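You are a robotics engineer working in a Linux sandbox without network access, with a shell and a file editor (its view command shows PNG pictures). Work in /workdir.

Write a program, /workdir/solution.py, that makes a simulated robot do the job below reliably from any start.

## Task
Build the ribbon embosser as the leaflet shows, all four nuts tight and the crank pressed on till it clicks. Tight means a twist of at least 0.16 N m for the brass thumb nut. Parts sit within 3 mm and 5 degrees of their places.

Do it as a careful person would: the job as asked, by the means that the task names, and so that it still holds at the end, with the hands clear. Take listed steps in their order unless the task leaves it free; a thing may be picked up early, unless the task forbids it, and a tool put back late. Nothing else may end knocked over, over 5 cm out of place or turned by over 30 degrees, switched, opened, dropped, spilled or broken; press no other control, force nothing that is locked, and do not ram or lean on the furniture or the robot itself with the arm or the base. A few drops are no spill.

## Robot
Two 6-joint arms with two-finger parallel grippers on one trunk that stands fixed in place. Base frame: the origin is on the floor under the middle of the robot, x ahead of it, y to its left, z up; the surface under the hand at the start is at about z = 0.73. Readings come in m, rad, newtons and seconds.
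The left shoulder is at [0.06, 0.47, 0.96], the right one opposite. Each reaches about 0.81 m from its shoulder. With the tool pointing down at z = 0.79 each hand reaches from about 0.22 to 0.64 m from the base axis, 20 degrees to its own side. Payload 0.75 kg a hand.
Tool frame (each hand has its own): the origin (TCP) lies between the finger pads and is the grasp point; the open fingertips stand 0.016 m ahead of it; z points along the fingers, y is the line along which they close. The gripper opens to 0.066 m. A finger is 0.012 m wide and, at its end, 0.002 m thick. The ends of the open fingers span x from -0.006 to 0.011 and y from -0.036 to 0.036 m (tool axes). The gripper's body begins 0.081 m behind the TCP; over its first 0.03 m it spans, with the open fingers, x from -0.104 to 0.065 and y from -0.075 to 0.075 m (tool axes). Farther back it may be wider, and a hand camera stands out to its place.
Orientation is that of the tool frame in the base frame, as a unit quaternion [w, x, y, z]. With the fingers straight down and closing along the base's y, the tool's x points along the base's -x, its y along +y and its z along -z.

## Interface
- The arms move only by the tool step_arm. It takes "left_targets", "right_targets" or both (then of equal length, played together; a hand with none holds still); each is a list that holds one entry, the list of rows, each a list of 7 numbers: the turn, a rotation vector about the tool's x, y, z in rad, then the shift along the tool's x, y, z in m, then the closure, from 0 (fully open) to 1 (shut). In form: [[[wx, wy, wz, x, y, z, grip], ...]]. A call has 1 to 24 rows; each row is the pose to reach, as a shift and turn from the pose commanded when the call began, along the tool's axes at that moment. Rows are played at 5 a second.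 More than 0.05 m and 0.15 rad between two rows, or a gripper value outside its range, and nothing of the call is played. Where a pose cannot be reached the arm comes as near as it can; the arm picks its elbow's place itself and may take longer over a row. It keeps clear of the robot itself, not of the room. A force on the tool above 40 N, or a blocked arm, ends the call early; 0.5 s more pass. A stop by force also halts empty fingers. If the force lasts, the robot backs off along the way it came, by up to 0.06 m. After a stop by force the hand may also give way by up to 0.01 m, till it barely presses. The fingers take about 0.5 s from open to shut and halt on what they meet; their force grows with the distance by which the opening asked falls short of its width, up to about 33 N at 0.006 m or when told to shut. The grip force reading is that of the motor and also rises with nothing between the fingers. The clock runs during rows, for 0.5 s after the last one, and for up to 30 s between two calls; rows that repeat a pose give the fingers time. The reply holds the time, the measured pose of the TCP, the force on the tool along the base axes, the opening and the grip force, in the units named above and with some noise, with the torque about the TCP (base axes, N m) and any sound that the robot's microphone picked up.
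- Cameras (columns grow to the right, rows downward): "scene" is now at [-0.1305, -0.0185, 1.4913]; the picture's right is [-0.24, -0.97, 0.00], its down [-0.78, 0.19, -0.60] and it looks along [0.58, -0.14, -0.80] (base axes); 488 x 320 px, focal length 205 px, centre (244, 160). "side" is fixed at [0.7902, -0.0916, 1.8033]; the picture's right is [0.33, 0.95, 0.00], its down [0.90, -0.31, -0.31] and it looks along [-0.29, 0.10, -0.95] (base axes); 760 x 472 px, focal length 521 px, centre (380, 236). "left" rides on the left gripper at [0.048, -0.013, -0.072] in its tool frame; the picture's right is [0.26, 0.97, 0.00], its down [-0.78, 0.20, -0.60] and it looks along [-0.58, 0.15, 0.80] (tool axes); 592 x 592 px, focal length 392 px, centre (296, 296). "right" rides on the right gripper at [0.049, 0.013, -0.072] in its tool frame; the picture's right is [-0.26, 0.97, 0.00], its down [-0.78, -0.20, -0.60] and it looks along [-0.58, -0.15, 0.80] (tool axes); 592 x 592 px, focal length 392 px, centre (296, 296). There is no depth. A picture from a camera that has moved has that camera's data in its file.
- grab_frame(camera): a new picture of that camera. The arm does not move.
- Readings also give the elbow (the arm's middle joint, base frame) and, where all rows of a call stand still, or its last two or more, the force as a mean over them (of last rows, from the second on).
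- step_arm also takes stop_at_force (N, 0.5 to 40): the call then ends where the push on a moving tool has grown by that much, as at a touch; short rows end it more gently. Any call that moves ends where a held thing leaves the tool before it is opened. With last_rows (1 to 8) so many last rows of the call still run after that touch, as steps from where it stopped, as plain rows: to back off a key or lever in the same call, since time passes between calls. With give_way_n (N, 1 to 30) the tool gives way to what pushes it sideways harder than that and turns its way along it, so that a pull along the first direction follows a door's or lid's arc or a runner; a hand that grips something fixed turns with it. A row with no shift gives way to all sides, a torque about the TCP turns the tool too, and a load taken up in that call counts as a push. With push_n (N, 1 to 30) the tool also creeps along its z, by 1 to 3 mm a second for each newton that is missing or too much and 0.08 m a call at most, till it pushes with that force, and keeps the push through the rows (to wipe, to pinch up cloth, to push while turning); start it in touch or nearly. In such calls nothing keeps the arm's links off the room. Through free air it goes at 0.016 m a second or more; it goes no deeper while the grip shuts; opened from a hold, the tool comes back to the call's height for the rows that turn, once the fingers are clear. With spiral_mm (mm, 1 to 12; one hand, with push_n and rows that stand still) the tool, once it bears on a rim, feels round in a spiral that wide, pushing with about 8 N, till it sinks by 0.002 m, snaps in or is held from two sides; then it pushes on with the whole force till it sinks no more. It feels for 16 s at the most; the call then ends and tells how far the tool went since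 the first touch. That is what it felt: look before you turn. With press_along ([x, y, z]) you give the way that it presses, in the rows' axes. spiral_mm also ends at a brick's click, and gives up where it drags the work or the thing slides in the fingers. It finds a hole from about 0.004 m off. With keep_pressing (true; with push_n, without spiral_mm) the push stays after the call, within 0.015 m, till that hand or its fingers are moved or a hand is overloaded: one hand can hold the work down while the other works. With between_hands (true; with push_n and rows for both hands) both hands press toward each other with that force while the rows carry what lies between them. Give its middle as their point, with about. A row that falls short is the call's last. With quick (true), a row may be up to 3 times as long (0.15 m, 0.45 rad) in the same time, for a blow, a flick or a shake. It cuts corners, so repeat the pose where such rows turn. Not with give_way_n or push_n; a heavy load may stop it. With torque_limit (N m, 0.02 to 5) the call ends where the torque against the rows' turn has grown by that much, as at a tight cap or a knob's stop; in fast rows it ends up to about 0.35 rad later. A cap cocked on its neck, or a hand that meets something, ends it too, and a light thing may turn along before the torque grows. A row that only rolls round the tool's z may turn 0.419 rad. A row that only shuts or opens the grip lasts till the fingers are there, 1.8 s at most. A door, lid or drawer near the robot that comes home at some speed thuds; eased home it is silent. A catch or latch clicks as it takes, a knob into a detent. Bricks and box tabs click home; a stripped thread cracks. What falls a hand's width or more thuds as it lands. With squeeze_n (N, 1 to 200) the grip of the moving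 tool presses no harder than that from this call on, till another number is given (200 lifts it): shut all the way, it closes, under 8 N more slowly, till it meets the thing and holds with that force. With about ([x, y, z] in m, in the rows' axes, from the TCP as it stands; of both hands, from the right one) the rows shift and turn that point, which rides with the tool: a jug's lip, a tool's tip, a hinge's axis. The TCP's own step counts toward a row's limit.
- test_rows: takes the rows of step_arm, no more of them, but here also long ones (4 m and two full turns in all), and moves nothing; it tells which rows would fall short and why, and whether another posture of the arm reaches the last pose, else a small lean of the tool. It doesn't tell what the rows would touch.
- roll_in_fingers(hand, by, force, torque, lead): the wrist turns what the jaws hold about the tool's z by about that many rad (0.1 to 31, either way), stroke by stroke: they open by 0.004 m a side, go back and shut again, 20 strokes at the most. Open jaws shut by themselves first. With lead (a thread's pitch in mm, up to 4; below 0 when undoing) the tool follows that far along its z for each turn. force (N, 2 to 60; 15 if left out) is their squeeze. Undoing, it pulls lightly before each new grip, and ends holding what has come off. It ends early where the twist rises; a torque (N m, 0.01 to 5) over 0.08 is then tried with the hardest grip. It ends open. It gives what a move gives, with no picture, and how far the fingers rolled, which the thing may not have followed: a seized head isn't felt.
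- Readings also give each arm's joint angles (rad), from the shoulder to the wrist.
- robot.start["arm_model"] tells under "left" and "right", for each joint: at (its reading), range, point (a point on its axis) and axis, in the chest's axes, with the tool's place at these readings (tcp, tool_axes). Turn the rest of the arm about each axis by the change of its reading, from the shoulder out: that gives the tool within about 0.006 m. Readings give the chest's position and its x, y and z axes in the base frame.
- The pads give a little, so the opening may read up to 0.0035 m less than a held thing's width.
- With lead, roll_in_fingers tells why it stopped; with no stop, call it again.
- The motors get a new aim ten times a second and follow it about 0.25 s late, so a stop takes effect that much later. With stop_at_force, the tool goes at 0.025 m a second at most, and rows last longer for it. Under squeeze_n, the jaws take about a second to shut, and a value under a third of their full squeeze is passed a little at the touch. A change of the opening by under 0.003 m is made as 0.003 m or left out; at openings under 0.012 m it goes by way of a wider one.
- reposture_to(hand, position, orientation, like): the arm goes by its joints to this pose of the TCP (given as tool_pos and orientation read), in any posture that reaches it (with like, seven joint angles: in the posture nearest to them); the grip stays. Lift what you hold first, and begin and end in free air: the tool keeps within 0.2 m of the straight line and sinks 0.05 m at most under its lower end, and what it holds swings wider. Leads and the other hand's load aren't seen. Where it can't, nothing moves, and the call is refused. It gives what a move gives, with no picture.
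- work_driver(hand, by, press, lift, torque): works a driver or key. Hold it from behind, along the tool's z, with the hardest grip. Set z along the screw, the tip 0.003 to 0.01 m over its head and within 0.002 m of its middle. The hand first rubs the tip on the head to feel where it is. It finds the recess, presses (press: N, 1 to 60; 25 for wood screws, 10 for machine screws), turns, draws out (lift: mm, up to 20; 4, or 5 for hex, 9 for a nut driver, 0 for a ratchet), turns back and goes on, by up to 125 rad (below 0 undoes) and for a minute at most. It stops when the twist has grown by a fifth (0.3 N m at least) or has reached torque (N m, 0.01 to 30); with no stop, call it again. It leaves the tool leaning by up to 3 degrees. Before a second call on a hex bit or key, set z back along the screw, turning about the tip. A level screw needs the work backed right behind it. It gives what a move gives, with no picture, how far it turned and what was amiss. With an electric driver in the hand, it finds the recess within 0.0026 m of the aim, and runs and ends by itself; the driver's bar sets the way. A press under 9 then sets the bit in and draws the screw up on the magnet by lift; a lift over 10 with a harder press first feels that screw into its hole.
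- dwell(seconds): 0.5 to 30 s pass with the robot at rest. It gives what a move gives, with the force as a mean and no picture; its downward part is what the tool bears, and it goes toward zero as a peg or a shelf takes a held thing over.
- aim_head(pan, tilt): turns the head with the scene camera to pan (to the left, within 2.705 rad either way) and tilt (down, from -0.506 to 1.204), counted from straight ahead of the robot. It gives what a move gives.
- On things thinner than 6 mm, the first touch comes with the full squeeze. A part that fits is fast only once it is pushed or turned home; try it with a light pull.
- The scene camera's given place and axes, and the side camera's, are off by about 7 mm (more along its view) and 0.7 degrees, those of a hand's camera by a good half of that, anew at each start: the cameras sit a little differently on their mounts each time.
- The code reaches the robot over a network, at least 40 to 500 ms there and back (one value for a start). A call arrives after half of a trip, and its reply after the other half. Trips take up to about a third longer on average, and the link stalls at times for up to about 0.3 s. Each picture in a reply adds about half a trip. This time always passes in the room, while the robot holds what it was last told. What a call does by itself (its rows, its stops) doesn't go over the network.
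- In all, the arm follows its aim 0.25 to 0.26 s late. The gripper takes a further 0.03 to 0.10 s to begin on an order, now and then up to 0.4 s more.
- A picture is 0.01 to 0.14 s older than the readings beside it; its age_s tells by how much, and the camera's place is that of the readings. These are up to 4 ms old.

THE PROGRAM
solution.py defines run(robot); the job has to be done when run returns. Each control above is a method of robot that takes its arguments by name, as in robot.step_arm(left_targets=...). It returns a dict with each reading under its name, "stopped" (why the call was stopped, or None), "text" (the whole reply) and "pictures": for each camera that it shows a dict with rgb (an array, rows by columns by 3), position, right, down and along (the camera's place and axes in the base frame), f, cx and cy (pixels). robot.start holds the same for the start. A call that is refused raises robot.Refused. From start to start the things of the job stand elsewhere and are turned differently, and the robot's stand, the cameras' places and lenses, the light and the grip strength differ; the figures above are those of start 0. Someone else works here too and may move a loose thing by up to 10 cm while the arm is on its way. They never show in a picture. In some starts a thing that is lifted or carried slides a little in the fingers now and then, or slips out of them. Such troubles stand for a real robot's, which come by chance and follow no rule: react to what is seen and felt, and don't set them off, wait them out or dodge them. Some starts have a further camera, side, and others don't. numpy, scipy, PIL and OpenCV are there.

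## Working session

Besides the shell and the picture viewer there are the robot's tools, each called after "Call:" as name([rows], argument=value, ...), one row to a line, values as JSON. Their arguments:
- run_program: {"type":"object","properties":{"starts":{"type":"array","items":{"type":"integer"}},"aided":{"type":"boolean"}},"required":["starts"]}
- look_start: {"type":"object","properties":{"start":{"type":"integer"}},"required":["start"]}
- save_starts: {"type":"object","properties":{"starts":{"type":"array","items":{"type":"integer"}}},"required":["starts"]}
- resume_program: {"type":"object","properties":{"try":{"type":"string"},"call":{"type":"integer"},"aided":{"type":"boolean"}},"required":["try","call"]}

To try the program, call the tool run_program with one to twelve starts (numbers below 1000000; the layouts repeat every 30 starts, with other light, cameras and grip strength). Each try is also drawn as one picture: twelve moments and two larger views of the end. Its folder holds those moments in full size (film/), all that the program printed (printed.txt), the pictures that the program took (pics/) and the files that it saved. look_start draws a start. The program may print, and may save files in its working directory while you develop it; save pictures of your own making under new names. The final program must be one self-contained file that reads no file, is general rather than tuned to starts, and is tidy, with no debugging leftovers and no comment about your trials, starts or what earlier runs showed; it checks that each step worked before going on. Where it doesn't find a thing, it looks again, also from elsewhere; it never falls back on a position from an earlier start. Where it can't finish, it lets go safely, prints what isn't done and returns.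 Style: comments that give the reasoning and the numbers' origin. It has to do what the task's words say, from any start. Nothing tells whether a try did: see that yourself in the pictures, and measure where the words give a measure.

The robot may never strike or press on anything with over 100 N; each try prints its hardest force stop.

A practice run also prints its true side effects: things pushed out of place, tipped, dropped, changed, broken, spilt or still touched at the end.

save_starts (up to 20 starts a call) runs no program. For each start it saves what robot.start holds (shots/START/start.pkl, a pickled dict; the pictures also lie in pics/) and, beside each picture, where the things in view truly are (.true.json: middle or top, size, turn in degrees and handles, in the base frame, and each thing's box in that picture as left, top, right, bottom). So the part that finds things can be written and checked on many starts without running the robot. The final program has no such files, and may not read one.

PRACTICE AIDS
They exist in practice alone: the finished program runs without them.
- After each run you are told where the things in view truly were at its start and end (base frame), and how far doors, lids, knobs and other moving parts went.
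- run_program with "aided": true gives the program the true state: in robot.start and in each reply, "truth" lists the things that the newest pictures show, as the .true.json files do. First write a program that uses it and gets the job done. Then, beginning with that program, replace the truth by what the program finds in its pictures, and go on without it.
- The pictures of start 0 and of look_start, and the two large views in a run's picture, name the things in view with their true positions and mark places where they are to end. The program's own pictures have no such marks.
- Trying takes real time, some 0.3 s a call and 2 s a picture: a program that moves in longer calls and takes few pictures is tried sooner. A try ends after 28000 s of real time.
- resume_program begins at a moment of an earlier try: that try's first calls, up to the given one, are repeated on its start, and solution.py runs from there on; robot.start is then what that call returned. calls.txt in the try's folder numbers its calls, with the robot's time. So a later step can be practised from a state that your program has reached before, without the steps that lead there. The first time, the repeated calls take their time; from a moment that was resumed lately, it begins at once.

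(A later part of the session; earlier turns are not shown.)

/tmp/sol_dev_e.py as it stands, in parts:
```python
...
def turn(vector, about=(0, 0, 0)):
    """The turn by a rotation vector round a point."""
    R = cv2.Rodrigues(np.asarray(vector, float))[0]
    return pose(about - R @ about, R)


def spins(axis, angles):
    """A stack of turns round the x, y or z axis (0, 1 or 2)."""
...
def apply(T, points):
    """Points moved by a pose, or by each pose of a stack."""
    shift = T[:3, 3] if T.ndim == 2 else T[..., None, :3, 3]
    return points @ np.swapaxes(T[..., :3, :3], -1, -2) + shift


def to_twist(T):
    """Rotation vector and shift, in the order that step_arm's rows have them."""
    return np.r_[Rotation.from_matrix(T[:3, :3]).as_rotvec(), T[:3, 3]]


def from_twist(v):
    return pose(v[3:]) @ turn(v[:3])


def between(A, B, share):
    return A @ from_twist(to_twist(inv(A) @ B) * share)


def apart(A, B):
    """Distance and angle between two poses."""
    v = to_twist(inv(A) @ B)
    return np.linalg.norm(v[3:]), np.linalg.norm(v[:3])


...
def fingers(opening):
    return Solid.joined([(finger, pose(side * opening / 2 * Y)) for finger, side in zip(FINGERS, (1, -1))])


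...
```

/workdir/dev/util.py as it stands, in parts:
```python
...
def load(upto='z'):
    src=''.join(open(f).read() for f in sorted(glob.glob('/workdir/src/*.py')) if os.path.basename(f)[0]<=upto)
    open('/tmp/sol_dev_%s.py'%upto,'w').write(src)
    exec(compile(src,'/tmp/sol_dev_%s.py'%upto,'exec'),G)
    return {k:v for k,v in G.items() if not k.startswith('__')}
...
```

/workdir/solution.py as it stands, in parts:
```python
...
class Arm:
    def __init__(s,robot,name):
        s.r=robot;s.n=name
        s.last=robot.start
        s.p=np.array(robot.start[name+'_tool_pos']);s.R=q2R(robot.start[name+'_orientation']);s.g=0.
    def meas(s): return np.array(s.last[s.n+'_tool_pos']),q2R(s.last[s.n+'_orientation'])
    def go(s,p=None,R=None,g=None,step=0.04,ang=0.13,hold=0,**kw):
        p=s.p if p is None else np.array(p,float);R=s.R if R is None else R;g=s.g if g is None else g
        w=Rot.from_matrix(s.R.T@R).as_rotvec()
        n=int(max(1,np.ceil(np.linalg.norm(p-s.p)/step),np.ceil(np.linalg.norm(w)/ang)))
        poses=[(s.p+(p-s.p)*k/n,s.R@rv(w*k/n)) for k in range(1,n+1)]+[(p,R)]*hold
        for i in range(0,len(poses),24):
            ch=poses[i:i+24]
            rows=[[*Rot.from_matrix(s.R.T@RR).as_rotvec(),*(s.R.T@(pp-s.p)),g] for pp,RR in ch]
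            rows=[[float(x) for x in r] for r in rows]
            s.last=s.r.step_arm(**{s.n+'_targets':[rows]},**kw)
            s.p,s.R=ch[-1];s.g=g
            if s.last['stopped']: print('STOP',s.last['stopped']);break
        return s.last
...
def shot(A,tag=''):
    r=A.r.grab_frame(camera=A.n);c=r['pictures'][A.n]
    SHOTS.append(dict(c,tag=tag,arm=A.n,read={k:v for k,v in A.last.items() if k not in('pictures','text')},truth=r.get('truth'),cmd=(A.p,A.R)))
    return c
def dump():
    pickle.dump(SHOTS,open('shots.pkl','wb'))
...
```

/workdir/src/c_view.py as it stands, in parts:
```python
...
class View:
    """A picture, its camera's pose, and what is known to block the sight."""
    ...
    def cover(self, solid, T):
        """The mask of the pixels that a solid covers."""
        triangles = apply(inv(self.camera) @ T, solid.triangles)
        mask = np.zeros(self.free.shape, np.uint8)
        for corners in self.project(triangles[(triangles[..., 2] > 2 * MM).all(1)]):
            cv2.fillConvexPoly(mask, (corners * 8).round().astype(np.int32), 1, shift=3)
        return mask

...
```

View /tmp/a.png

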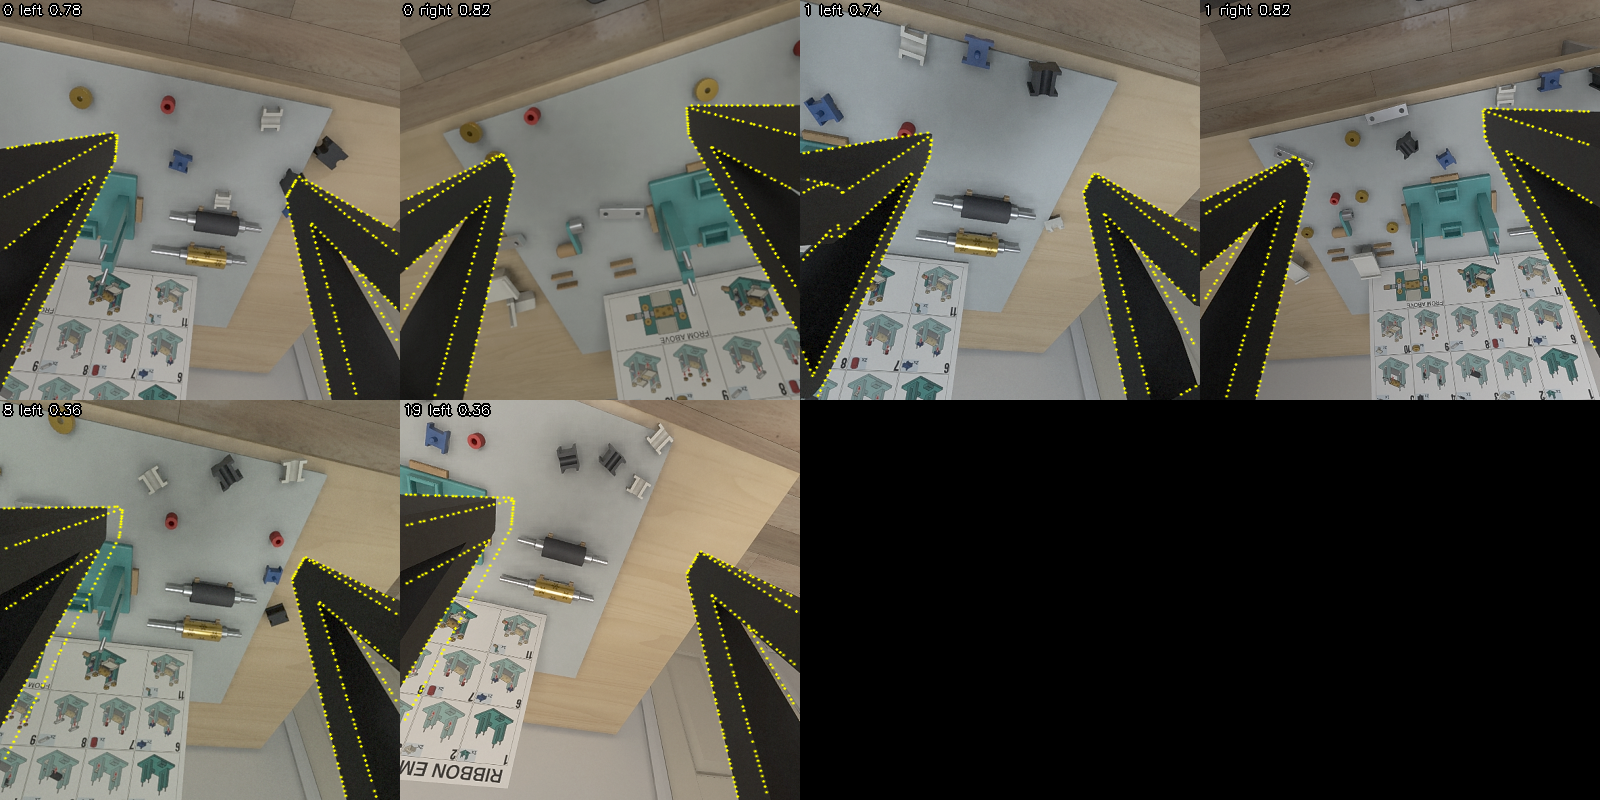

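```bash
cd /workdir; cat > src/f_arm.py <<'E'


# ---------------------------------------------------------------- the arms
# Joints: waist, shoulder, elbow, forearm roll, wrist pitch, wrist roll. Lengths and ranges are those
# of robot.start["arm_model"], the ranges less a margin for the commands' lead.

UPPER_ARM, FOREARM, HAND = np.array([0.0595, 0, 0.3]), 0.3, 0.1998
LOWEST = np.array([-3.0, -1.7, 0.45, -2.95, 0.15, -2.98])      # short of a straight elbow and wrist
HIGHEST = np.array([3.0, 1.19, 3.0, 2.95, 2.1, 2.98])
FRICTION = np.array([3.2, 12, 8.3, 4.7, 4.8, 3.5]) * 1e-3     # rad by which each joint trails its command
ENCODER_STEP = 2 * np.pi / 4096


class Trouble(Exception):
    """Something didn't go as planned; whoever catches this looks again and tries anew."""


def strain(q):
    """A cost for postures near the ends of the joints' ranges, infinite beyond them."""
    room = np.minimum(q - LOWEST, HIGHEST - q)
    cost = (np.clip(1 - room / [0.2, 0.1, 0.35, 0.3, 0.35, 0.2], 0, 1) ** 2).sum(-1)
    return np.where((room >= 0).all(-1), cost, np.inf)


class Arm:
    """Poses are where the tool truly is: the readings with the calibrated errors taken out."""

    def __init__(self, robot, side):
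        self.robot, self.side, self.sign = robot, side, 1 if side == "left" else -1
        chest = pose(robot.start["chest position"], np.array(robot.start["chest axes"]).T)
        self.shoulder = chest @ pose(robot.start["arm_model"][side]["point"][1])
        self.errors = np.zeros(12)          # offsets of the six joints, then a twist of the fingers
        self.mount = from_twist(np.array(CAMERA_MOUNTS[side]))
        self.leads = np.array([-FRICTION, FRICTION])        # lead that moves each joint backward, forward
        self.opening, self.held = FULL_OPENING, None
        self.read(robot.start)
        self.command = self.aim = self.q
        self.stated_mount = inv(self.by_readings(self.q)) @ View(robot.start["pictures"][side]).given

    def by_readings(self, q):
        q = np.moveaxis(q, -1, 0)
        return (self.shoulder @ spins(2, q[0]) @ spins(1, q[1]) @ pose(UPPER_ARM) @ spins(1, q[2]) @ pose(FOREARM * Z)
                @ spins(2, q[3]) @ spins(1, q[4]) @ spins(2, q[5]) @ pose(HAND * Z))

    def readings_for(self, T):
        """The joint readings for a pose, elbow up; out of reach, the elbow comes out straight."""
        T = inv(self.shoulder) @ T
        x, y, z = np.moveaxis(T[..., :3, 3] - HAND * T[..., :3, 2], -1, 0)
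        upper, kink = np.linalg.norm(UPPER_ARM), np.arctan2(UPPER_ARM[0], UPPER_ARM[2])
        bend = np.arccos(np.clip((x * x + y * y + z * z - upper ** 2 - FOREARM ** 2) / (2 * upper * FOREARM), -1, 1))
        waist = np.arctan2(y, x)
        lean = np.arctan2(np.hypot(x, y), z) - np.arctan2(FOREARM * np.sin(bend), upper + FOREARM * np.cos(bend))
        W = spins(1, -lean - bend) @ spins(2, -waist) @ T
        return np.stack([waist, lean - kink, bend + kink, np.arctan2(W[..., 1, 2], W[..., 0, 2]),
                         np.arccos(np.clip(W[..., 2, 2], -1, 1)), np.arctan2(W[..., 2, 1], -W[..., 2, 0])], -1)

    def tool(self, q, errors=None):
        errors = self.errors if errors is None else errors
        return self.by_readings(q + errors[:6]) @ from_twist(errors[6:])

    def joints(self, T):
        q = self.readings_for(T @ inv(from_twist(self.errors[6:]))) - self.errors[:6]
        q[..., 2] -= 1.0 * (q[..., 2] + self.errors[2] < 0.2)         # keep what is out of reach out of range
        return (q + np.pi) % (2 * np.pi) - np.pi

    @property
    def pose(self):
        return self.tool(self.q)

    def read(self, reply):
        # The position is read more finely than the joints, and these more finely than the quaternion.
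        q = np.array(reply[self.side + "_joint angles"])[[0, 1, 3, 4, 5, 6]]
        q[[0, 3, 5]] *= -self.sign
        self.q = self.readings_for(pose(reply[self.side + "_tool_pos"], self.by_readings(q)[:3, :3]))
        self.width = reply[self.side + "_gripper_width"]
        self.reply = reply

    def reposture(self, q):
        """Goes to a posture by an absolute command, from which the relative ones then count."""
        T = self.by_readings(q)
        like = np.insert(q * np.where(np.isin(range(6), (0, 3, 5)), -self.sign, 1), 2, 0)
        self.read(self.robot.reposture_to(hand=self.side, position=T[:3, 3].tolist(), like=like.tolist(),
                                          orientation=np.roll(Rotation.from_matrix(T[:3, :3]).as_quat(), 1).tolist()))
        self.command = self.aim = q

    def divided(self, path, step, angle):
        """A joint path with points put in, so that the tool moves and turns no more than that between two."""
        fine = [path[0]]
        for a, b in zip(path, path[1:]):
            poses = self.by_readings(np.linspace(a, b, 5))
            moves = np.array([apart(A, B) for A, B in zip(poses, poses[1:])]).max(0) * 4
            fine += list(np.linspace(a, b, int(np.ceil(max(moves[0] / step, moves[1] / angle, 1))) + 1)[1:])
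        return np.array(fine)

    def play(self, commands, **options):
        """Sends joint commands as rows. True if all were played."""
        commands = self.divided([self.command, *commands], 0.047, 0.14)[1:]
        grip = float(np.clip(1 - self.opening / FULL_OPENING, 0, 1))
        for k in range(0, len(commands), 24):
            origin = inv(self.by_readings(self.command))
            rows = [[*to_twist(origin @ T).tolist(), grip] for T in self.by_readings(commands[k:k + 24])]
            self.read(self.robot.step_arm(**{self.side + "_targets": [rows]}, **options))
            self.command = commands[k:k + 24][-1]
            if self.reply["stopped"] or "out of reach" in self.reply["text"]:
                self.command = self.aim = self.q        # the robot now counts from where it is
                return False
        return True

    def follow(self, path, step, **options):
        """Moves along a joint path, step metres a row.

        Friction acts like play in each joint, so its command leads in the direction in which it
        is to go. The last row is repeated because the arm follows a quarter second late.
        """
        lead, commands = self.command - self.q, []
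        path = self.divided([self.q, *path], step, 4 * step)
        for a, b in zip(path, path[1:]):
            lead = np.clip(lead + 12 * (b - a), *self.leads)
            commands.append(b + lead)
        self.aim = path[-1]
        return self.play(commands + commands[-1:], **options)

    def line(self, T, start=None):
        """The joint path that takes the tool straight to a pose."""
        start = self.pose if start is None else start
        distance, angle = apart(start, T)
        shares = np.linspace(0, 1, int(max(distance / (8 * MM), angle / 0.06)) + 2)
        path = self.joints(np.array([between(start, T, share) for share in shares]))
        if (path < LOWEST - 0.06).any() or (path > HIGHEST + 0.02).any() or np.abs(np.diff(path, axis=0)).max() > 0.6:
            raise Trouble("a straight move would leave the %s arm's reach" % self.side)
        return path[1:]

    def miss(self):
        """From the tool to where it is meant to be."""
        return self.tool(self.aim)[:3, 3] - self.pose[:3, 3]

    def settle(self, tolerance=0.7 * MM, tries=4):
        """In free air: works off what is left of the last move, and learns the leads from it."""
        for _ in range(tries):
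            if np.linalg.norm(self.miss()) < tolerance:
                break
            rest, lead = self.aim - self.q, self.command - self.aim
            pushed = np.abs(self.leads - lead) < 1e-3
            self.leads = np.clip(self.leads + pushed * 0.8 * rest,
                                 [-FRICTION - 0.02, 0.3 * FRICTION - 0.02], [0.02 - 0.3 * FRICTION, FRICTION + 0.02])
            self.leads.sort(axis=0)
            due = np.abs(rest) > 0.6 * ENCODER_STEP
            self.play([self.aim + np.where(due, np.where(rest > 0, self.leads[1], self.leads[0]), lead)] * 2)

    def shake(self, strength=1.3):
        """Swings the commands to and fro, ever less, which leaves the joints free of friction."""
        middle, half = self.leads.mean(0), (self.leads[1] - self.leads[0]) / 2
        sizes = np.linspace(strength, 0.55, 8) * np.resize([1, -1], 8)
        self.play([self.aim + middle + size * half for size in np.r_[np.repeat(sizes, 2), 0]])

    def grip(self, opening, **options):
        """Opens the fingers that far, or shuts them with 0."""
        self.opening = opening
        self.play([self.command] * 2, **options)

    def look(self):
        """A picture from the hand, with the calibrated pose of the camera and the fingers masked."""
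        view = View(self.robot.grab_frame(camera=self.side)["pictures"][self.side])
        self.q = view.q = self.readings_for(view.given @ inv(self.stated_mount))
        view.camera = self.pose @ self.mount
        view.hand = fingers(self.width), self.pose
        view.free = 1.0 - cv2.dilate(view.cover(*view.hand), np.ones((7, 7))).astype(np.float32)
        return view
E
cat > src/g_room.py <<'E'


# ---------------------------------------------------------------- obstacles and routes

class Relief:
    """The height of everything, on a millimetre grid, grown by each of several margins."""

    MARGINS = (1, 5, 12, 20)
    CORNER, SHAPE = np.array([-0.1, -0.8]), (1600, 1100)
    DECK_FRONT, DECK_TOP = 0.2, 0.835       # the robot's own deck, as the scene and side cameras show it

    def __init__(self, floor, solids):
        height = np.full(self.SHAPE, floor / MM, np.float32)
        height[:, :int((self.DECK_FRONT - self.CORNER[0]) / MM)] = self.DECK_TOP / MM
        triangles = np.concatenate([np.zeros((0, 3, 3))] + [apply(T, s.triangles) for s, T in solids])
        triangles = triangles[np.cross(triangles[:, 1] - triangles[:, 0], triangles[:, 2] - triangles[:, 0])[:, 2] > 1e-9]
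        tops = triangles[..., 2].max(1) / MM
        cells = ((triangles[..., :2] - self.CORNER) / MM * 8).round().astype(np.int32)
        for k in np.argsort(tops):
            cv2.fillConvexPoly(height, cells[k], float(tops[k]), shift=3)
        self.height = height
        self.grown = [cv2.dilate(height, np.ones((2 * m + 1, 2 * m + 1))) + m for m in self.MARGINS]

    def at(self, points, heights=None):
        cells = np.clip((points[..., :2] - self.CORNER) / MM + 0.5, 0, np.array(self.SHAPE[::-1]) - 1).astype(np.int32)
        return (self.height if heights is None else heights).take(cells[..., 1] * self.SHAPE[1] + cells[..., 0]) * MM

    def room(self, tools, points, level):
        """For each tool pose, the least height of the points over the relief grown by that level's margin."""
        points = apply(tools, points)
        return (points[..., 2] - self.at(points, self.grown[level])).min(-1)

    def clear(self, tools, points, level):
        """Which poses keep these points clear by that level's margin, and the hand's body by the next."""
        return (self.room(tools, points, level) > 0) & (self.room(tools, BODY_POINTS, level + 1) > 0)


def route(arm, relief, goal, points):
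    """A joint path to the goal in three parts: out of the near things, across, and in again.

    The ways out draw back along the fingers and then raise the whole arm at the shoulder, which is
    never out of reach. points are the fingers and what they hold.
    """
    def clear(path, level):
        return relief.clear(arm.tool(arm.divided(path, (4 + 5 * level) * MM, 0.03 + 0.03 * level)[1:]), points, level).all()

    def ways_out(q):
        ways = []
        for back, lift in itertools.product((0, 0.03, 0.07), (0, 0.06, 0.14, 0.25, 0.4, 0.6)):
            drawn = arm.joints(arm.tool(q) @ pose(-back * Z))
            path = [q, drawn, drawn - [0, lift, 0, 0, 0, 0]]
            if np.abs(drawn - q).max() < 1 and (back == 0 or strain(drawn) < np.inf) \
                    and relief.clear(arm.tool(path[-1]), points, 2) and clear(path, 0):
                ways.append((back + 0.6 * lift + (0 if clear(path, 1) else 0.3), path))
        return ways

    for (_, out), (_, into) in sorted(itertools.product(ways_out(arm.q), ways_out(goal)), key=lambda w: w[0][0] + w[1][0]):
        if clear([out[-1], into[-1]], 2):
            return out[1:], into[-1:], into[-2::-1]
    raise Trouble("no free way for the %s arm" % arm.side)
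E
cat > dev/tail_a.py <<'E'

import pickle,time
def run(robot):
    rng=np.random.default_rng(0);LOG=[]
    A={s:Arm(robot,s) for s in('left','right')}
    DOWN=np.diag([-1.,1,-1])
    for a in A.values():
        a.reposture(a.joints(pose([0.33,0.42*a.sign,1.03],DOWN)));print(a.reply['text'][:200],(a.command-a.q)*1e3)
    a=A['right']
    for T0 in (pose([0.38,-0.3,0.92],DOWN),pose([0.52,-0.08,0.96])@turn(-0.75*Y)@pose(axes=DOWN)):
        a.follow([a.joints(T0)],0.035)
        for k in range(14):
            T=pose(rng.normal(0,(0.015,0.002)[k%2],3))@(T0 if k%2==0 else a.pose)@turn(rng.normal(0,(0.05,0.01)[k%2],3))
            a.follow(a.line(T),0.008);E=[a.miss()];R=[a.aim-a.q]
            if k%7>4:
                for i in range(2): a.shake();E.append(a.miss());R.append(a.aim-a.q)
            else:
                for i in range(3): a.settle(0.4*MM,1);E.append(a.miss());R.append(a.aim-a.q)
            LOG.append((k,E,R,a.leads.copy()))
    pickle.dump(LOG,open('log.pkl','wb'))
E
cat > dev/build.sh <<'E'
#!/bin/sh
# dev/build.sh [tail] -> solution.py
cd /workdir; cat src/*.py $1 > solution.py; python3 -m py_compile solution.py && echo built $(wc -l < solution.py) lines
E
chmod +x dev/build.sh; dev/build.sh dev/tail_a.py
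```

```text
built 888 lines
```

Call:
run_program(starts=[24,33])

```text
start 24: the program ran to its end; ended at 207 s after 107 calls; force stops 0; side effects: none; picture: runs/010_start24/film.png
truly, at the start (base frame, m): white lower bearing middle [0.294, 0.126, 0.746], turned -74.0 degrees; black middle bearing middle [0.361, -0.049, 0.756], turned 104.0 degrees; blue upper bearing middle [0.346, 0.025, 0.752], turned -138.0 degrees; red buffer spring middle [0.407, 0.151, 0.749], turned 23.0 degrees; bridge bar middle [0.312, -0.095, 0.744], turned -90.0 degrees; feed table middle [0.547, -0.205, 0.764], turned -90.0 degrees; white lower bearing middle [0.395, 0.269, 0.746], turned -162.0 degrees; black middle bearing middle [0.367, 0.19, 0.756], turned -18.0 degrees; blue upper bearing middle [0.303, 0.17, 0.752], turned -4.0 degrees; red buffer spring middle [0.274, -0.263, 0.749], turned -119.0 degrees; bridge bar middle [0.403, -0.184, 0.744], turned 157.0 degrees; feed table middle [0.591, -0.332, 0.764], turned -122.0 degrees; black plain roller middle [0.451, 0.162, 0.756], turned 0.0 degrees; brass pattern roller middle [0.536, 0.151, 0.756], turned 0.0 degrees; brass thumb nut middle [0.273, -0.189, 0.745], turned -67.0 degrees; brass thumb nut middle [0.361, -0.357, 0.745], turned 115.0 degrees
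truly, at the end (base frame, m): white lower bearing middle [0.294, 0.126, 0.746], turned -74.0 degrees; black middle bearing middle [0.361, -0.049, 0.756], turned 104.0 degrees; blue upper bearing middle [0.346, 0.025, 0.752], turned -138.0 degrees; red buffer spring middle [0.407, 0.151, 0.749], turned 23.0 degrees; bridge bar middle [0.312, -0.095, 0.744], turned -90.0 degrees; feed table middle [0.547, -0.205, 0.764], turned -90.0 degrees; white lower bearing middle [0.395, 0.269, 0.746], turned -162.0 degrees; black middle bearing middle [0.367, 0.19, 0.756], turned -18.0 degrees; blue upper bearing middle [0.303, 0.17, 0.752], turned -4.0 degrees; red buffer spring middle [0.274, -0.263, 0.749], turned -119.0 degrees; bridge bar middle [0.403, -0.184, 0.744], turned 157.0 degrees; feed table middle [0.591, -0.332, 0.764], turned -122.0 degrees; black plain roller middle [0.451, 0.162, 0.756], turned 0.0 degrees; brass pattern roller middle [0.536, 0.151, 0.756], turned 0.0 degrees; brass thumb nut middle [0.273, -0.189, 0.745], turned -67.0 degrees; brass thumb nut middle [0.361, -0.357, 0.745], turned 115.0 degrees
clock: 1.8
left_tool_pos: [0.3307, 0.4193, 1.0253]
left_orientation: [-0.01, 0.002, 1.0, 0.001]
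left_contact_force: [8.3, -1.8, 3.1]
left_wrist_torque: [-0.02, 0.25, 0.02]
left_gripper_width: 0.0659
l [  0.61296261 -17.49979729   0.36439268   1.97515257  -2.27445625
  -4.38468003]
clock: 3.8
left_tool_pos: [0.3303, 0.4194, 1.025]
left_orientation: [-0.01, 0.002, 1.0, 0.001]
left_contact_force: [8.0, -2.6, 2.3]
left_wrist_torque: [0.02, 0.24, 0.02]
left_gripper_width: 0.0659
lef [  0.0540623  -19.21596821   0.59034817  -2.00124861  -3.7816136
   5.05394618]

start 33: the program ran to its end; ended at 181 s after 103 calls; force stops 0; side effects: none; picture: runs/010_start33/film.png
truly, at the start (base frame, m): white lower bearing middle [0.359, 0.227, 0.743], turned 175.0 degrees; black middle bearing middle [0.392, 0.009, 0.756], turned -65.0 degrees; blue upper bearing middle [0.312, 0.043, 0.752], turned -90.0 degrees; red buffer spring middle [0.283, -0.308, 0.749], turned -75.0 degrees; bridge bar middle [0.288, -0.121, 0.744], turned -90.0 degrees; feed table middle [0.62, -0.385, 0.764], turned -109.0 degrees; white lower bearing middle [0.251, 0.041, 0.746], turned 7.0 degrees; black middle bearing middle [0.27, -0.024, 0.756], turned -74.0 degrees; blue upper bearing middle [0.293, 0.159, 0.752], turned -7.0 degrees; red buffer spring middle [0.386, 0.165, 0.749], turned 13.0 degrees; bridge bar middle [0.288, -0.18, 0.744], turned 2.0 degrees; feed table middle [0.487, -0.419, 0.764], turned -76.0 degrees; black plain roller middle [0.451, 0.112, 0.756], turned 0.0 degrees; brass pattern roller middle [0.536, 0.101, 0.756], turned 0.0 degrees; brass thumb nut middle [0.259, -0.254, 0.745], turned 149.0 degrees; brass thumb nut middle [0.333, -0.38, 0.745], turned 45.0 degrees
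truly, at the end (base frame, m): white lower bearing middle [0.359, 0.227, 0.743], turned 175.0 degrees; black middle bearing middle [0.392, 0.009, 0.756], turned -65.0 degrees; blue upper bearing middle [0.312, 0.043, 0.752], turned -90.0 degrees; red buffer spring middle [0.283, -0.308, 0.749], turned -75.0 degrees; bridge bar middle [0.288, -0.121, 0.744], turned -90.0 degrees; feed table middle [0.62, -0.385, 0.764], turned -109.0 degrees; white lower bearing middle [0.251, 0.041, 0.746], turned 7.0 degrees; black middle bearing middle [0.27, -0.024, 0.756], turned -74.0 degrees; blue upper bearing middle [0.293, 0.159, 0.752], turned -7.0 degrees; red buffer spring middle [0.386, 0.165, 0.749], turned 13.0 degrees; bridge bar middle [0.288, -0.18, 0.744], turned 2.0 degrees; feed table middle [0.487, -0.419, 0.764], turned -76.0 degrees; black plain roller middle [0.451, 0.112, 0.756], turned 0.0 degrees; brass pattern roller middle [0.536, 0.101, 0.756], turned 0.0 degrees; brass thumb nut middle [0.259, -0.254, 0.745], turned 149.0 degrees; embosser crank middle [0.453, -0.319, 0.75], turned 0.0 degrees
clock: 1.7
left_tool_pos: [0.3302, 0.4194, 1.0256]
left_orientation: [-0.01, 0.0, 1.0, 0.001]
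left_contact_force: [8.8, -1.2, 3.9]
left_wrist_torque: [-0.04, 0.3, 0.01]
left_gripper_width: 0.066
left_ [  0.59202037 -15.02635507  -0.93538445   1.9696785   -2.44886637
  -1.40725306]
clock: 3.4
left_tool_pos: [0.3299, 0.4195, 1.0253]
left_orientation: [-0.01, 0.0, 1.0, 0.001]
left_contact_force: [7.5, -1.9, 3.7]
left_wrist_torque: [-0.05, 0.3, 0.01]
left_gripper_width: 0.066
left_ [ -2.28396028 -13.40065565  -3.11614843  -1.97816336  -0.89300089
   1.71349563]
```

```bash
cd /workdir; python3 - <<'E'
import pickle,numpy as np
np.set_printoptions(precision=1,suppress=True,linewidth=200)
for s in (24,33):
    L=pickle.load(open('runs/010_start%d/log.pkl'%s,'rb'))
    for k,E,R,leads in L:
        print(k,'shake' if len(E)==3 else 'servo',np.linalg.norm(E,axis=1)*1e3,R[0]*1e3,R[-1]*1e3, leads.ravel()*1e3 if k%7==4 else '')
E
```

```text
0 servo [6.8 1.9 0.7 2. ] [  0.6 -13.9  -4.2  -0.3  -4.2   5.9] [ 0.1  1.5 -6.4  1.7  2.5 -0.6] 
1 servo [6.3 1.2 0.7 1.2] [  1.3 -14.   -4.5  -2.1   6.8   5.9] [-0.6 -3.   0.8 -3.  -0.5 -0.1] 
2 servo [3.6 2.2 3.3 0.3] [-0.8 -1.6 -5.1 -1.4 -5.1  0.1] [-1.2 -0.3  0.4  1.6 -2.  -3.3] 
3 servo [0.6 0.9 1.3 0.9] [ 0.5 -0.9  1.3  2.  -0.8  2.6] [ 0.8  1.4 -1.4 -0.  -2.3  4. ] 
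4 servo [1.1 0.7 0.7 0.6] [-0.6  4.9 -3.7  4.8  5.6 -2. ] [ 2.   2.  -3.5 -1.2  4.2  0.6] [ -2.  -26.9 -12.3  -0.2  -8.   -0.1   2.3  -4.7   2.7   2.5  -1.2   0.3]
5 shake [0.7 0.7 1.2] [ 3.1  1.1 -3.5 -4.7  3.6  7. ] [ 0.8 -1.4  0.7 -0.7  4.9  1.7] 
6 shake [0.2 1.3 1.3] [ 3.   3.9 -5.2 -6.3  8.4  7.1] [-1.9  4.7 -2.9 -1.3  5.1  0.1] 
7 servo [0.7 0.4 0.6 0.4] [-0.7  3.8 -3.9 -1.8  5.9  7.5] [ 0.6  3.4 -5.4  1.2  7.7 -2.9] 
8 servo [1.1 0.8 0.4 0.5] [-0.4 -0.3 -2.2 -0.3  0.1 -3.7] [ 0.8 -0.3 -1.3 -2.4  3.2  4.7] 
9 servo [1.3 0.9 0.4 0.4] [ 3.   1.7 -5.3 -1.2  5.8  4.8] [-2.4  0.1  0.1  5.7  2.  -1.5] 
10 servo [1.  0.8 0.6 0.5] [-0.1  0.8  2.3 -1.4 -2.6 -2.8] [-0.3 -1.4  0.7  0.6 -2.9  1. ] 
11 servo [1.  0.7 0.8 0.4] [-2.4 -0.1 -2.8  5.8  2.  -3.3] [ 2.1 -0.3 -0.3 -3.1  1.7  7.1] [ -1.4 -22.4 -13.9  -1.8  -2.1  -1.4   4.3  -3.9  -2.4  -1.5  -1.5  -1. ]
12 shake [0.9 0.7 0.5] [-0.7  0.7  1.3  0.7 -5.3  7.7] [0.7 0.3 0.2 0.8 1.2 1.1] 
13 shake [0.8 0.6 0.5] [ 0.9  0.2 -0.3  0.9  3.6  4.4] [-0.2 -1.5  0.2  0.8  0.7  3.4] 
0 servo [3.7 1.  2.8 3.4] [  0.7  -0.2  -5.6 -11.7  10.4   8.8] [-0.5 -4.5 -3.1  3.6  0.1 -8.3] 
1 servo [1.5 0.7 2.2 2.1] [-2.   5.4 -8.1  7.8  4.3  0.3] [ 0.3 -2.1 -1.2 -2.7 -1.8  3.4] 
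2 servo [4.6 3.2 2.9 1.7] [  1.1  -5.8  -2.    6.3  -5.5 -13. ] [-0.9 -2.6  7.5 -6.4 -2.5  5.3] 
3 servo [2.2 1.8 2.1 0.6] [ -4.6  -5.6   4.4   5.  -10.4  -4. ] [-0.2 -1.  -0.9  4.8  1.6 -6.4] 
4 servo [2.2 1.9 1.1 0.6] [-1.  -1.7 -3.1  1.6  8.  -2.5] [-0.8 -0.8  3.  -2.3 -2.5  1.8] [ -2.6 -32.  -13.2  -5.5  -0.1   4.1   2.6  -5.6  -2.8  -5.3   0.5   4.5]
5 shake [2.3 1.5 1.4] [-2.3  1.5  2.2  6.5 -3.  -5. ] [ 1.  -2.3 -0.5  4.9  1.3 -8.8] 
6 shake [2.  1.4 3.6] [  0.5  -1.8   3.2  -2.2 -12.    1.1] [ 0.7 -3.4 -3.2  0.1 -1.6 -3.8] 
7 servo [4.  0.7 1.5 1.4] [ 0.3 -5.4 -1.1  0.4 -3.5  3. ] [-0.3 -3.2  1.7  0.1  0.5  1.1] 
8 servo [2.8 2.8 1.  4.7] [ 0.6 -0.3 -8.6  2.4  6.7  1.3] [-1.6 -5.5 -3.6  1.4 -0.7 -1.8] 
9 servo [1.2 1.5 2.  1.9] [ 2.3  0.8 -3.1 -1.5  9.3  3.6] [-0.8  2.  -8.8  0.4  5.8 -5.1] 
10 servo [3.9 1.9 1.3 0.7] [ 1.  -2.9 -4.3 -3.6  0.9  3.7] [ 0.2 -1.6  0.5  4.2  2.  -3.9] 
11 servo [0.7 0.8 0.6 0.6] [-0.3 -1.9  0.1  5.7  1.2 -7.8] [-0.1  0.9 -4.9  4.8  5.5 -0.7] [ -1.8 -32.  -11.3  -2.8   3.2  -2.4   4.9  -9.5  -3.1  -2.6   3.4  -2.1]
12 shake [1.5 2.  3.1] [ 0.  -4.   3.   1.5 -4.4  5. ] [-0.8 -1.9 -3.  -0.8 -4.7  1.1] 
13 shake [3.8 3.4 2.1] [-0.  -5.7 -1.7 -0.6  5.6  1.1] [-0.8 -2.2  1.4 -2.4 -9.7  3.3] 
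0 servo [6.3 0.4 2.2 7.3] [ -0.4 -16.7  -0.1  -0.3  -5.5   4.9] [  1.3 -17.3  -3.1  -0.3  -1.   -0.4] 
1 servo [7.5 1.7 1.2 0.9] [  1.5 -20.3  -0.    1.8  -1.4  -6. ] [-1.8  2.1 -0.6 -0.1  1.8 -3.2] 
2 servo [1.5 1.3 1.5 2.4] [-2.4  2.4  1.   1.6 -7.3  0.6] [ 0.2 -3.9 -2.8 -0.5 -0.3 -3.9] 
3 servo [1.9 1.2 1.8 1.5] [ 4.9  2.1 -5.2 -2.9  1.8 11. ] [-5.2  3.9 -3.2  4.2 -0.  -4.1] 
4 servo [2.3 1.4 0.3 0.3] [-3.1 -6.2  0.7  2.8 -0.8 -0.5] [-0.3  2.5 -2.6  0.8  2.8 -3.6] [ -2.8 -26.2  -9.9  -1.8  -3.   -2.1  -2.1  -6.5  -1.5  -1.   -1.1  -2. ]
5 shake [1.  2.1 1.5] [ 3.8  0.2 -0.6 -2.6 -0.4  8.6] [ 3.5  2.4 -3.3  0.4  2.1  8.3] 
6 shake [1.  1.4 2.3] [ 2.1  0.5  0.3 -2.3  4.2  3.2] [ 1.7  2.   3.6  2.7 -0.6  0.8] 
7 servo [0.6 1.3 0.9 1.5] [-2.3 -0.   0.8  4.2  1.   2. ] [-2.3 -0.6 -2.2 -0.9 -0.5  3.2] 
8 servo [2.9 1.5 0.9 0.4] [-5.1  1.1 -7.3  6.7  0.8 -8.3] [ 1.5 -3.   3.3 -2.4 -3.8  3.4] 
9 servo [1.5 0.7 0.8 1.3] [ 6.9 -2.1  0.5 -8.1 -3.1  8.7] [ 0.4  1.3  2.6 -1.2 -2.7 -0.8] 
10 servo [3.5 1.  1.7 3.4] [ -8.1   6.7   1.4   3.6  -3.7 -11.8] [ 3.3 -0.8  7.9 -1.4  1.3  1.7] 
11 servo [1.6 1.  1.4 0.8] [-1.6  0.   4.6  6.  -2.4 -7.7] [ 2.7  0.4 -0.8 -3.  -2.5  7.5] [  0.5 -23.6 -11.2   1.4  -3.4  -2.2   0.9  -6.   -2.6   2.2   2.9  -2.1]
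12 shake [0.8 0.9 0.8] [ 0.4  2.8 -2.3 -2.2  0.3  0.9] [ 0.7  0.6  1.   0.8 -3.9  1. ] 
13 shake [1.6 1.1 0.6] [ 4.6  2.8 -4.7 -3.2  1.3  2.3] [-0.6  2.  -1.1  0.9 -0.5  1.9] 
0 servo [3.8 2.  0.6 0.6] [ 1.7 -0.4 -6.6 -9.2  3.3  3.9] [-0.8 -3.6  6.   0.4 -4.2  2.9] 
1 servo [1.7 4.8 4.5 3.2] [-1.2 -5.7  5.8  1.5 -0.6  3.4] [-1.1 -3.2 -4.7  3.6  1.6 -2.8] 
2 servo [2.4 2.  2.1 2. ] [-0.  -4.2 13.1 -2.3 -8.9  4.7] [ 0.2 -2.2 -1.1 -4.2  0.9  3.5] 
3 servo [1.8 3.1 0.4 0.4] [ 1.1 -1.4 -2.5 -3.   5.4  7.1] [ -1.2  -1.2   1.1   6.1  -4.2 -11.7] 
4 servo [3.8 1.7 1.2 1.9] [ 0.2 -2.5 -6.  -3.6  9.3 -3.9] [-0.7 -0.8  5.9  1.8 -4.4 -0.3] [  0.2 -32.  -17.9  -7.7   2.5  -7.2   0.5 -12.  -17.5  -5.8   2.8  -7.1]
5 shake [1.6 3.8 4.5] [-0.8  2.2  0.8 -2.   1.2 10.7] [-1.1  1.6  8.6  3.  -3.3  7.8] 
6 shake [4.3 3.6 5.7] [ -3.    4.    3.8  11.2 -11.4  -0.2] [-0.2  2.5  9.7  3.1 -3.3 10.3] 
7 servo [3.7 2.6 2.2 2.5] [  1.8  -5.7  17.2   0.8 -11.3   9.9] [-0.1 -0.6 -6.6  1.3  5.8 -4.3] 
8 servo [2.5 2.4 1.  1.3] [ 0.8  4.5  0.6 -4.7 -0.2  2.6] [-0.7 -2.5  2.6 -3.4 -3.6  3.3] 
9 servo [1.  0.6 0.8 0.8] [-1.5  2.1 -3.7  0.4  2.9  3. ] [-1.5 -0.2 -2.3  2.9  3.1 -1.4] 
10 servo [1.3 1.2 1.7 1.5] [ -0.4  -3.6   7.  -11.8  -9.8   9.9] [ 0.  -2.6  0.1  0.4 -0.2  2.3] 
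11 servo [0.2 0.2 0.2 0.2] [ -1.1  -1.   -0.2   6.8  -0.5 -12.7] [ -1.1  -1.   -0.2   6.8  -0.5 -12.7] [ -0.6 -32.  -18.9 -12.5  -3.4  11.2  -0.3  -5.9  -1.4 -12.4  -3.1  11.3]
12 shake [2.4 4.5 0.8] [ -1.2  -3.9  -1.8  14.6  -2.7 -11.1] [  0.5  -0.1  -2.7   7.5   4.9 -11.5] 
13 shake [1.  4.6 2.8] [ 0.   2.4 -3.   5.1  4.9 -7.6] [  1.1  -0.2   4.8   6.8  -1.7 -12.6] 
```

```bash
cd /workdir; cat > dev/tail_a.py <<'E'

import pickle,time
def run(robot):
    rng=np.random.default_rng(1);LOG=[]
    A={s:Arm(robot,s) for s in('left','right')}
    DOWN=np.diag([-1.,1,-1])
    for a in A.values():
        a.reposture(a.joints(pose([0.33,0.42*a.sign,1.03],DOWN)))
    a=A['right']
    def do(tag,cmds):
        a.play(cmds);r=a.reply
        LOG.append((tag,np.array(cmds),a.q.copy(),r['right_contact_force'],r['right_wrist_torque'],r['clock'],r['right_joint angles']))
    def shake(q): do('shake',[q+FRICTION*s for s in np.r_[np.repeat(np.linspace(1.8,0.3,10)*np.resize([1,-1],10),2),0,0]])
    Q=[a.joints(T) for T in (pose([0.38,-0.3,0.92],DOWN),pose([0.52,-0.08,0.97])@turn(-0.75*Y)@pose(axes=DOWN))]
    for q in Q:
        do('go',[q,q]);shake(q)
        for k in list(range(1,11))+list(range(9,-11,-1))+list(range(-9,1)): do('step',[q+k*FRICTION*0.25*np.array([1.5,1,1,1.5,1.5,1.5])]*2)
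        for k in range(24):
            do('rand',[q+rng.choice([-1,1],6)*(FRICTION+rng.uniform(0,0.006,6))]*2)
        shake(q)
    n=0
    while n<16:
        T=pose(rng.uniform([.25,-.5,.97],[.56,.1,1.05]))@turn(rng.uniform(-1,1)*Z)@turn(-rng.uniform(0,1.1)*Y)@pose(axes=DOWN)@turn(rng.uniform(-.6,.6)*Z)
        q=a.joints(T)
        if strain(q)<1: n+=1;do('go',[q,q]);shake(q)
    for q in Q: do('go',[q,q]);shake(q)
    pickle.dump(LOG,open('log.pkl','wb'))
E
dev/build.sh dev/tail_a.py
```

```text
built 895 lines
```

Call:
run_program(starts=[24,64])

```text
start 24: the program ran to its end; ended at 347 s after 172 calls; force stops 0; side effects: none; picture: runs/011_start24/film.png
truly, at the start (base frame, m): white lower bearing middle [0.294, 0.126, 0.746], turned -74.0 degrees; black middle bearing middle [0.361, -0.049, 0.756], turned 104.0 degrees; blue upper bearing middle [0.346, 0.025, 0.752], turned -138.0 degrees; red buffer spring middle [0.407, 0.151, 0.749], turned 23.0 degrees; bridge bar middle [0.312, -0.095, 0.744], turned -90.0 degrees; feed table middle [0.547, -0.205, 0.764], turned -90.0 degrees; white lower bearing middle [0.395, 0.269, 0.746], turned -162.0 degrees; black middle bearing middle [0.367, 0.19, 0.756], turned -18.0 degrees; blue upper bearing middle [0.303, 0.17, 0.752], turned -4.0 degrees; red buffer spring middle [0.274, -0.263, 0.749], turned -119.0 degrees; bridge bar middle [0.403, -0.184, 0.744], turned 157.0 degrees; feed table middle [0.591, -0.332, 0.764], turned -122.0 degrees; black plain roller middle [0.451, 0.162, 0.756], turned 0.0 degrees; brass pattern roller middle [0.536, 0.151, 0.756], turned 0.0 degrees; brass thumb nut middle [0.273, -0.189, 0.745], turned -67.0 degrees; brass thumb nut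 middle [0.361, -0.357, 0.745], turned 115.0 degrees
truly, at the end (base frame, m): white lower bearing middle [0.294, 0.126, 0.746], turned -74.0 degrees; black middle bearing middle [0.361, -0.049, 0.756], turned 104.0 degrees; blue upper bearing middle [0.346, 0.025, 0.752], turned -138.0 degrees; red buffer spring middle [0.407, 0.151, 0.749], turned 23.0 degrees; bridge bar middle [0.312, -0.095, 0.744], turned -90.0 degrees; feed table middle [0.547, -0.205, 0.764], turned -90.0 degrees; white lower bearing middle [0.395, 0.269, 0.746], turned -162.0 degrees; black middle bearing middle [0.367, 0.19, 0.756], turned -18.0 degrees; blue upper bearing middle [0.303, 0.17, 0.752], turned -4.0 degrees; red buffer spring middle [0.274, -0.263, 0.749], turned -119.0 degrees; bridge bar middle [0.403, -0.184, 0.744], turned 157.0 degrees; feed table middle [0.591, -0.332, 0.764], turned -122.0 degrees; black plain roller middle [0.451, 0.162, 0.756], turned 0.0 degrees; brass pattern roller middle [0.536, 0.151, 0.756], turned 0.0 degrees; brass thumb nut middle [0.273, -0.189, 0.745], turned -67.0 degrees; brass thumb nut middle [0.361, -0.357, 0.745], turned 115.0 degrees

start 64: the program ran to its end; ended at 287 s after 172 calls; force stops 0; side effects: none; picture: runs/011_start64/film.png
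truly, at the start (base frame, m): white lower bearing middle [0.338, 0.054, 0.746], turned 62.0 degrees; black middle bearing middle [0.345, 0.184, 0.756], turned -159.0 degrees; blue upper bearing middle [0.268, 0.039, 0.752], turned 9.0 degrees; red buffer spring middle [0.339, -0.22, 0.749], turned 144.0 degrees; bridge bar middle [0.312, -0.095, 0.744], turned -90.0 degrees; feed table middle [0.547, -0.205, 0.764], turned -90.0 degrees; white lower bearing middle [0.279, 0.283, 0.742], turned 116.0 degrees; black middle bearing middle [0.373, 0.242, 0.756], turned -20.0 degrees; blue upper bearing middle [0.332, 0.012, 0.752], turned 89.0 degrees; red buffer spring middle [0.347, -0.051, 0.749], turned -173.0 degrees; bridge bar middle [0.482, -0.184, 0.744], turned -29.0 degrees; feed table middle [0.585, -0.328, 0.764], turned 21.0 degrees; black plain roller middle [0.451, 0.162, 0.756], turned 0.0 degrees; brass pattern roller middle [0.536, 0.151, 0.756], turned 0.0 degrees; brass thumb nut middle [0.278, 0.094, 0.745], turned 72.0 degrees; brass thumb nut middle [0.279, -0.149, 0.745], turned 150.0 degrees
truly, at the end (base frame, m): white lower bearing middle [0.338, 0.054, 0.746], turned 62.0 degrees; black middle bearing middle [0.345, 0.184, 0.756], turned -159.0 degrees; blue upper bearing middle [0.268, 0.039, 0.752], turned 9.0 degrees; red buffer spring middle [0.339, -0.22, 0.749], turned 144.0 degrees; bridge bar middle [0.312, -0.095, 0.744], turned -90.0 degrees; feed table middle [0.547, -0.205, 0.764], turned -90.0 degrees; white lower bearing middle [0.279, 0.283, 0.742], turned 116.0 degrees; black middle bearing middle [0.373, 0.242, 0.756], turned -20.0 degrees; blue upper bearing middle [0.332, 0.012, 0.752], turned 89.0 degrees; red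 buffer spring middle [0.347, -0.051, 0.749], turned -173.0 degrees; bridge bar middle [0.482, -0.184, 0.744], turned -29.0 degrees; feed table middle [0.585, -0.328, 0.764], turned 21.0 degrees; black plain roller middle [0.451, 0.162, 0.756], turned 0.0 degrees; brass pattern roller middle [0.536, 0.151, 0.756], turned 0.0 degrees; brass thumb nut middle [0.278, 0.094, 0.745], turned 72.0 degrees; brass thumb nut middle [0.279, -0.149, 0.745], turned 150.0 degrees
```

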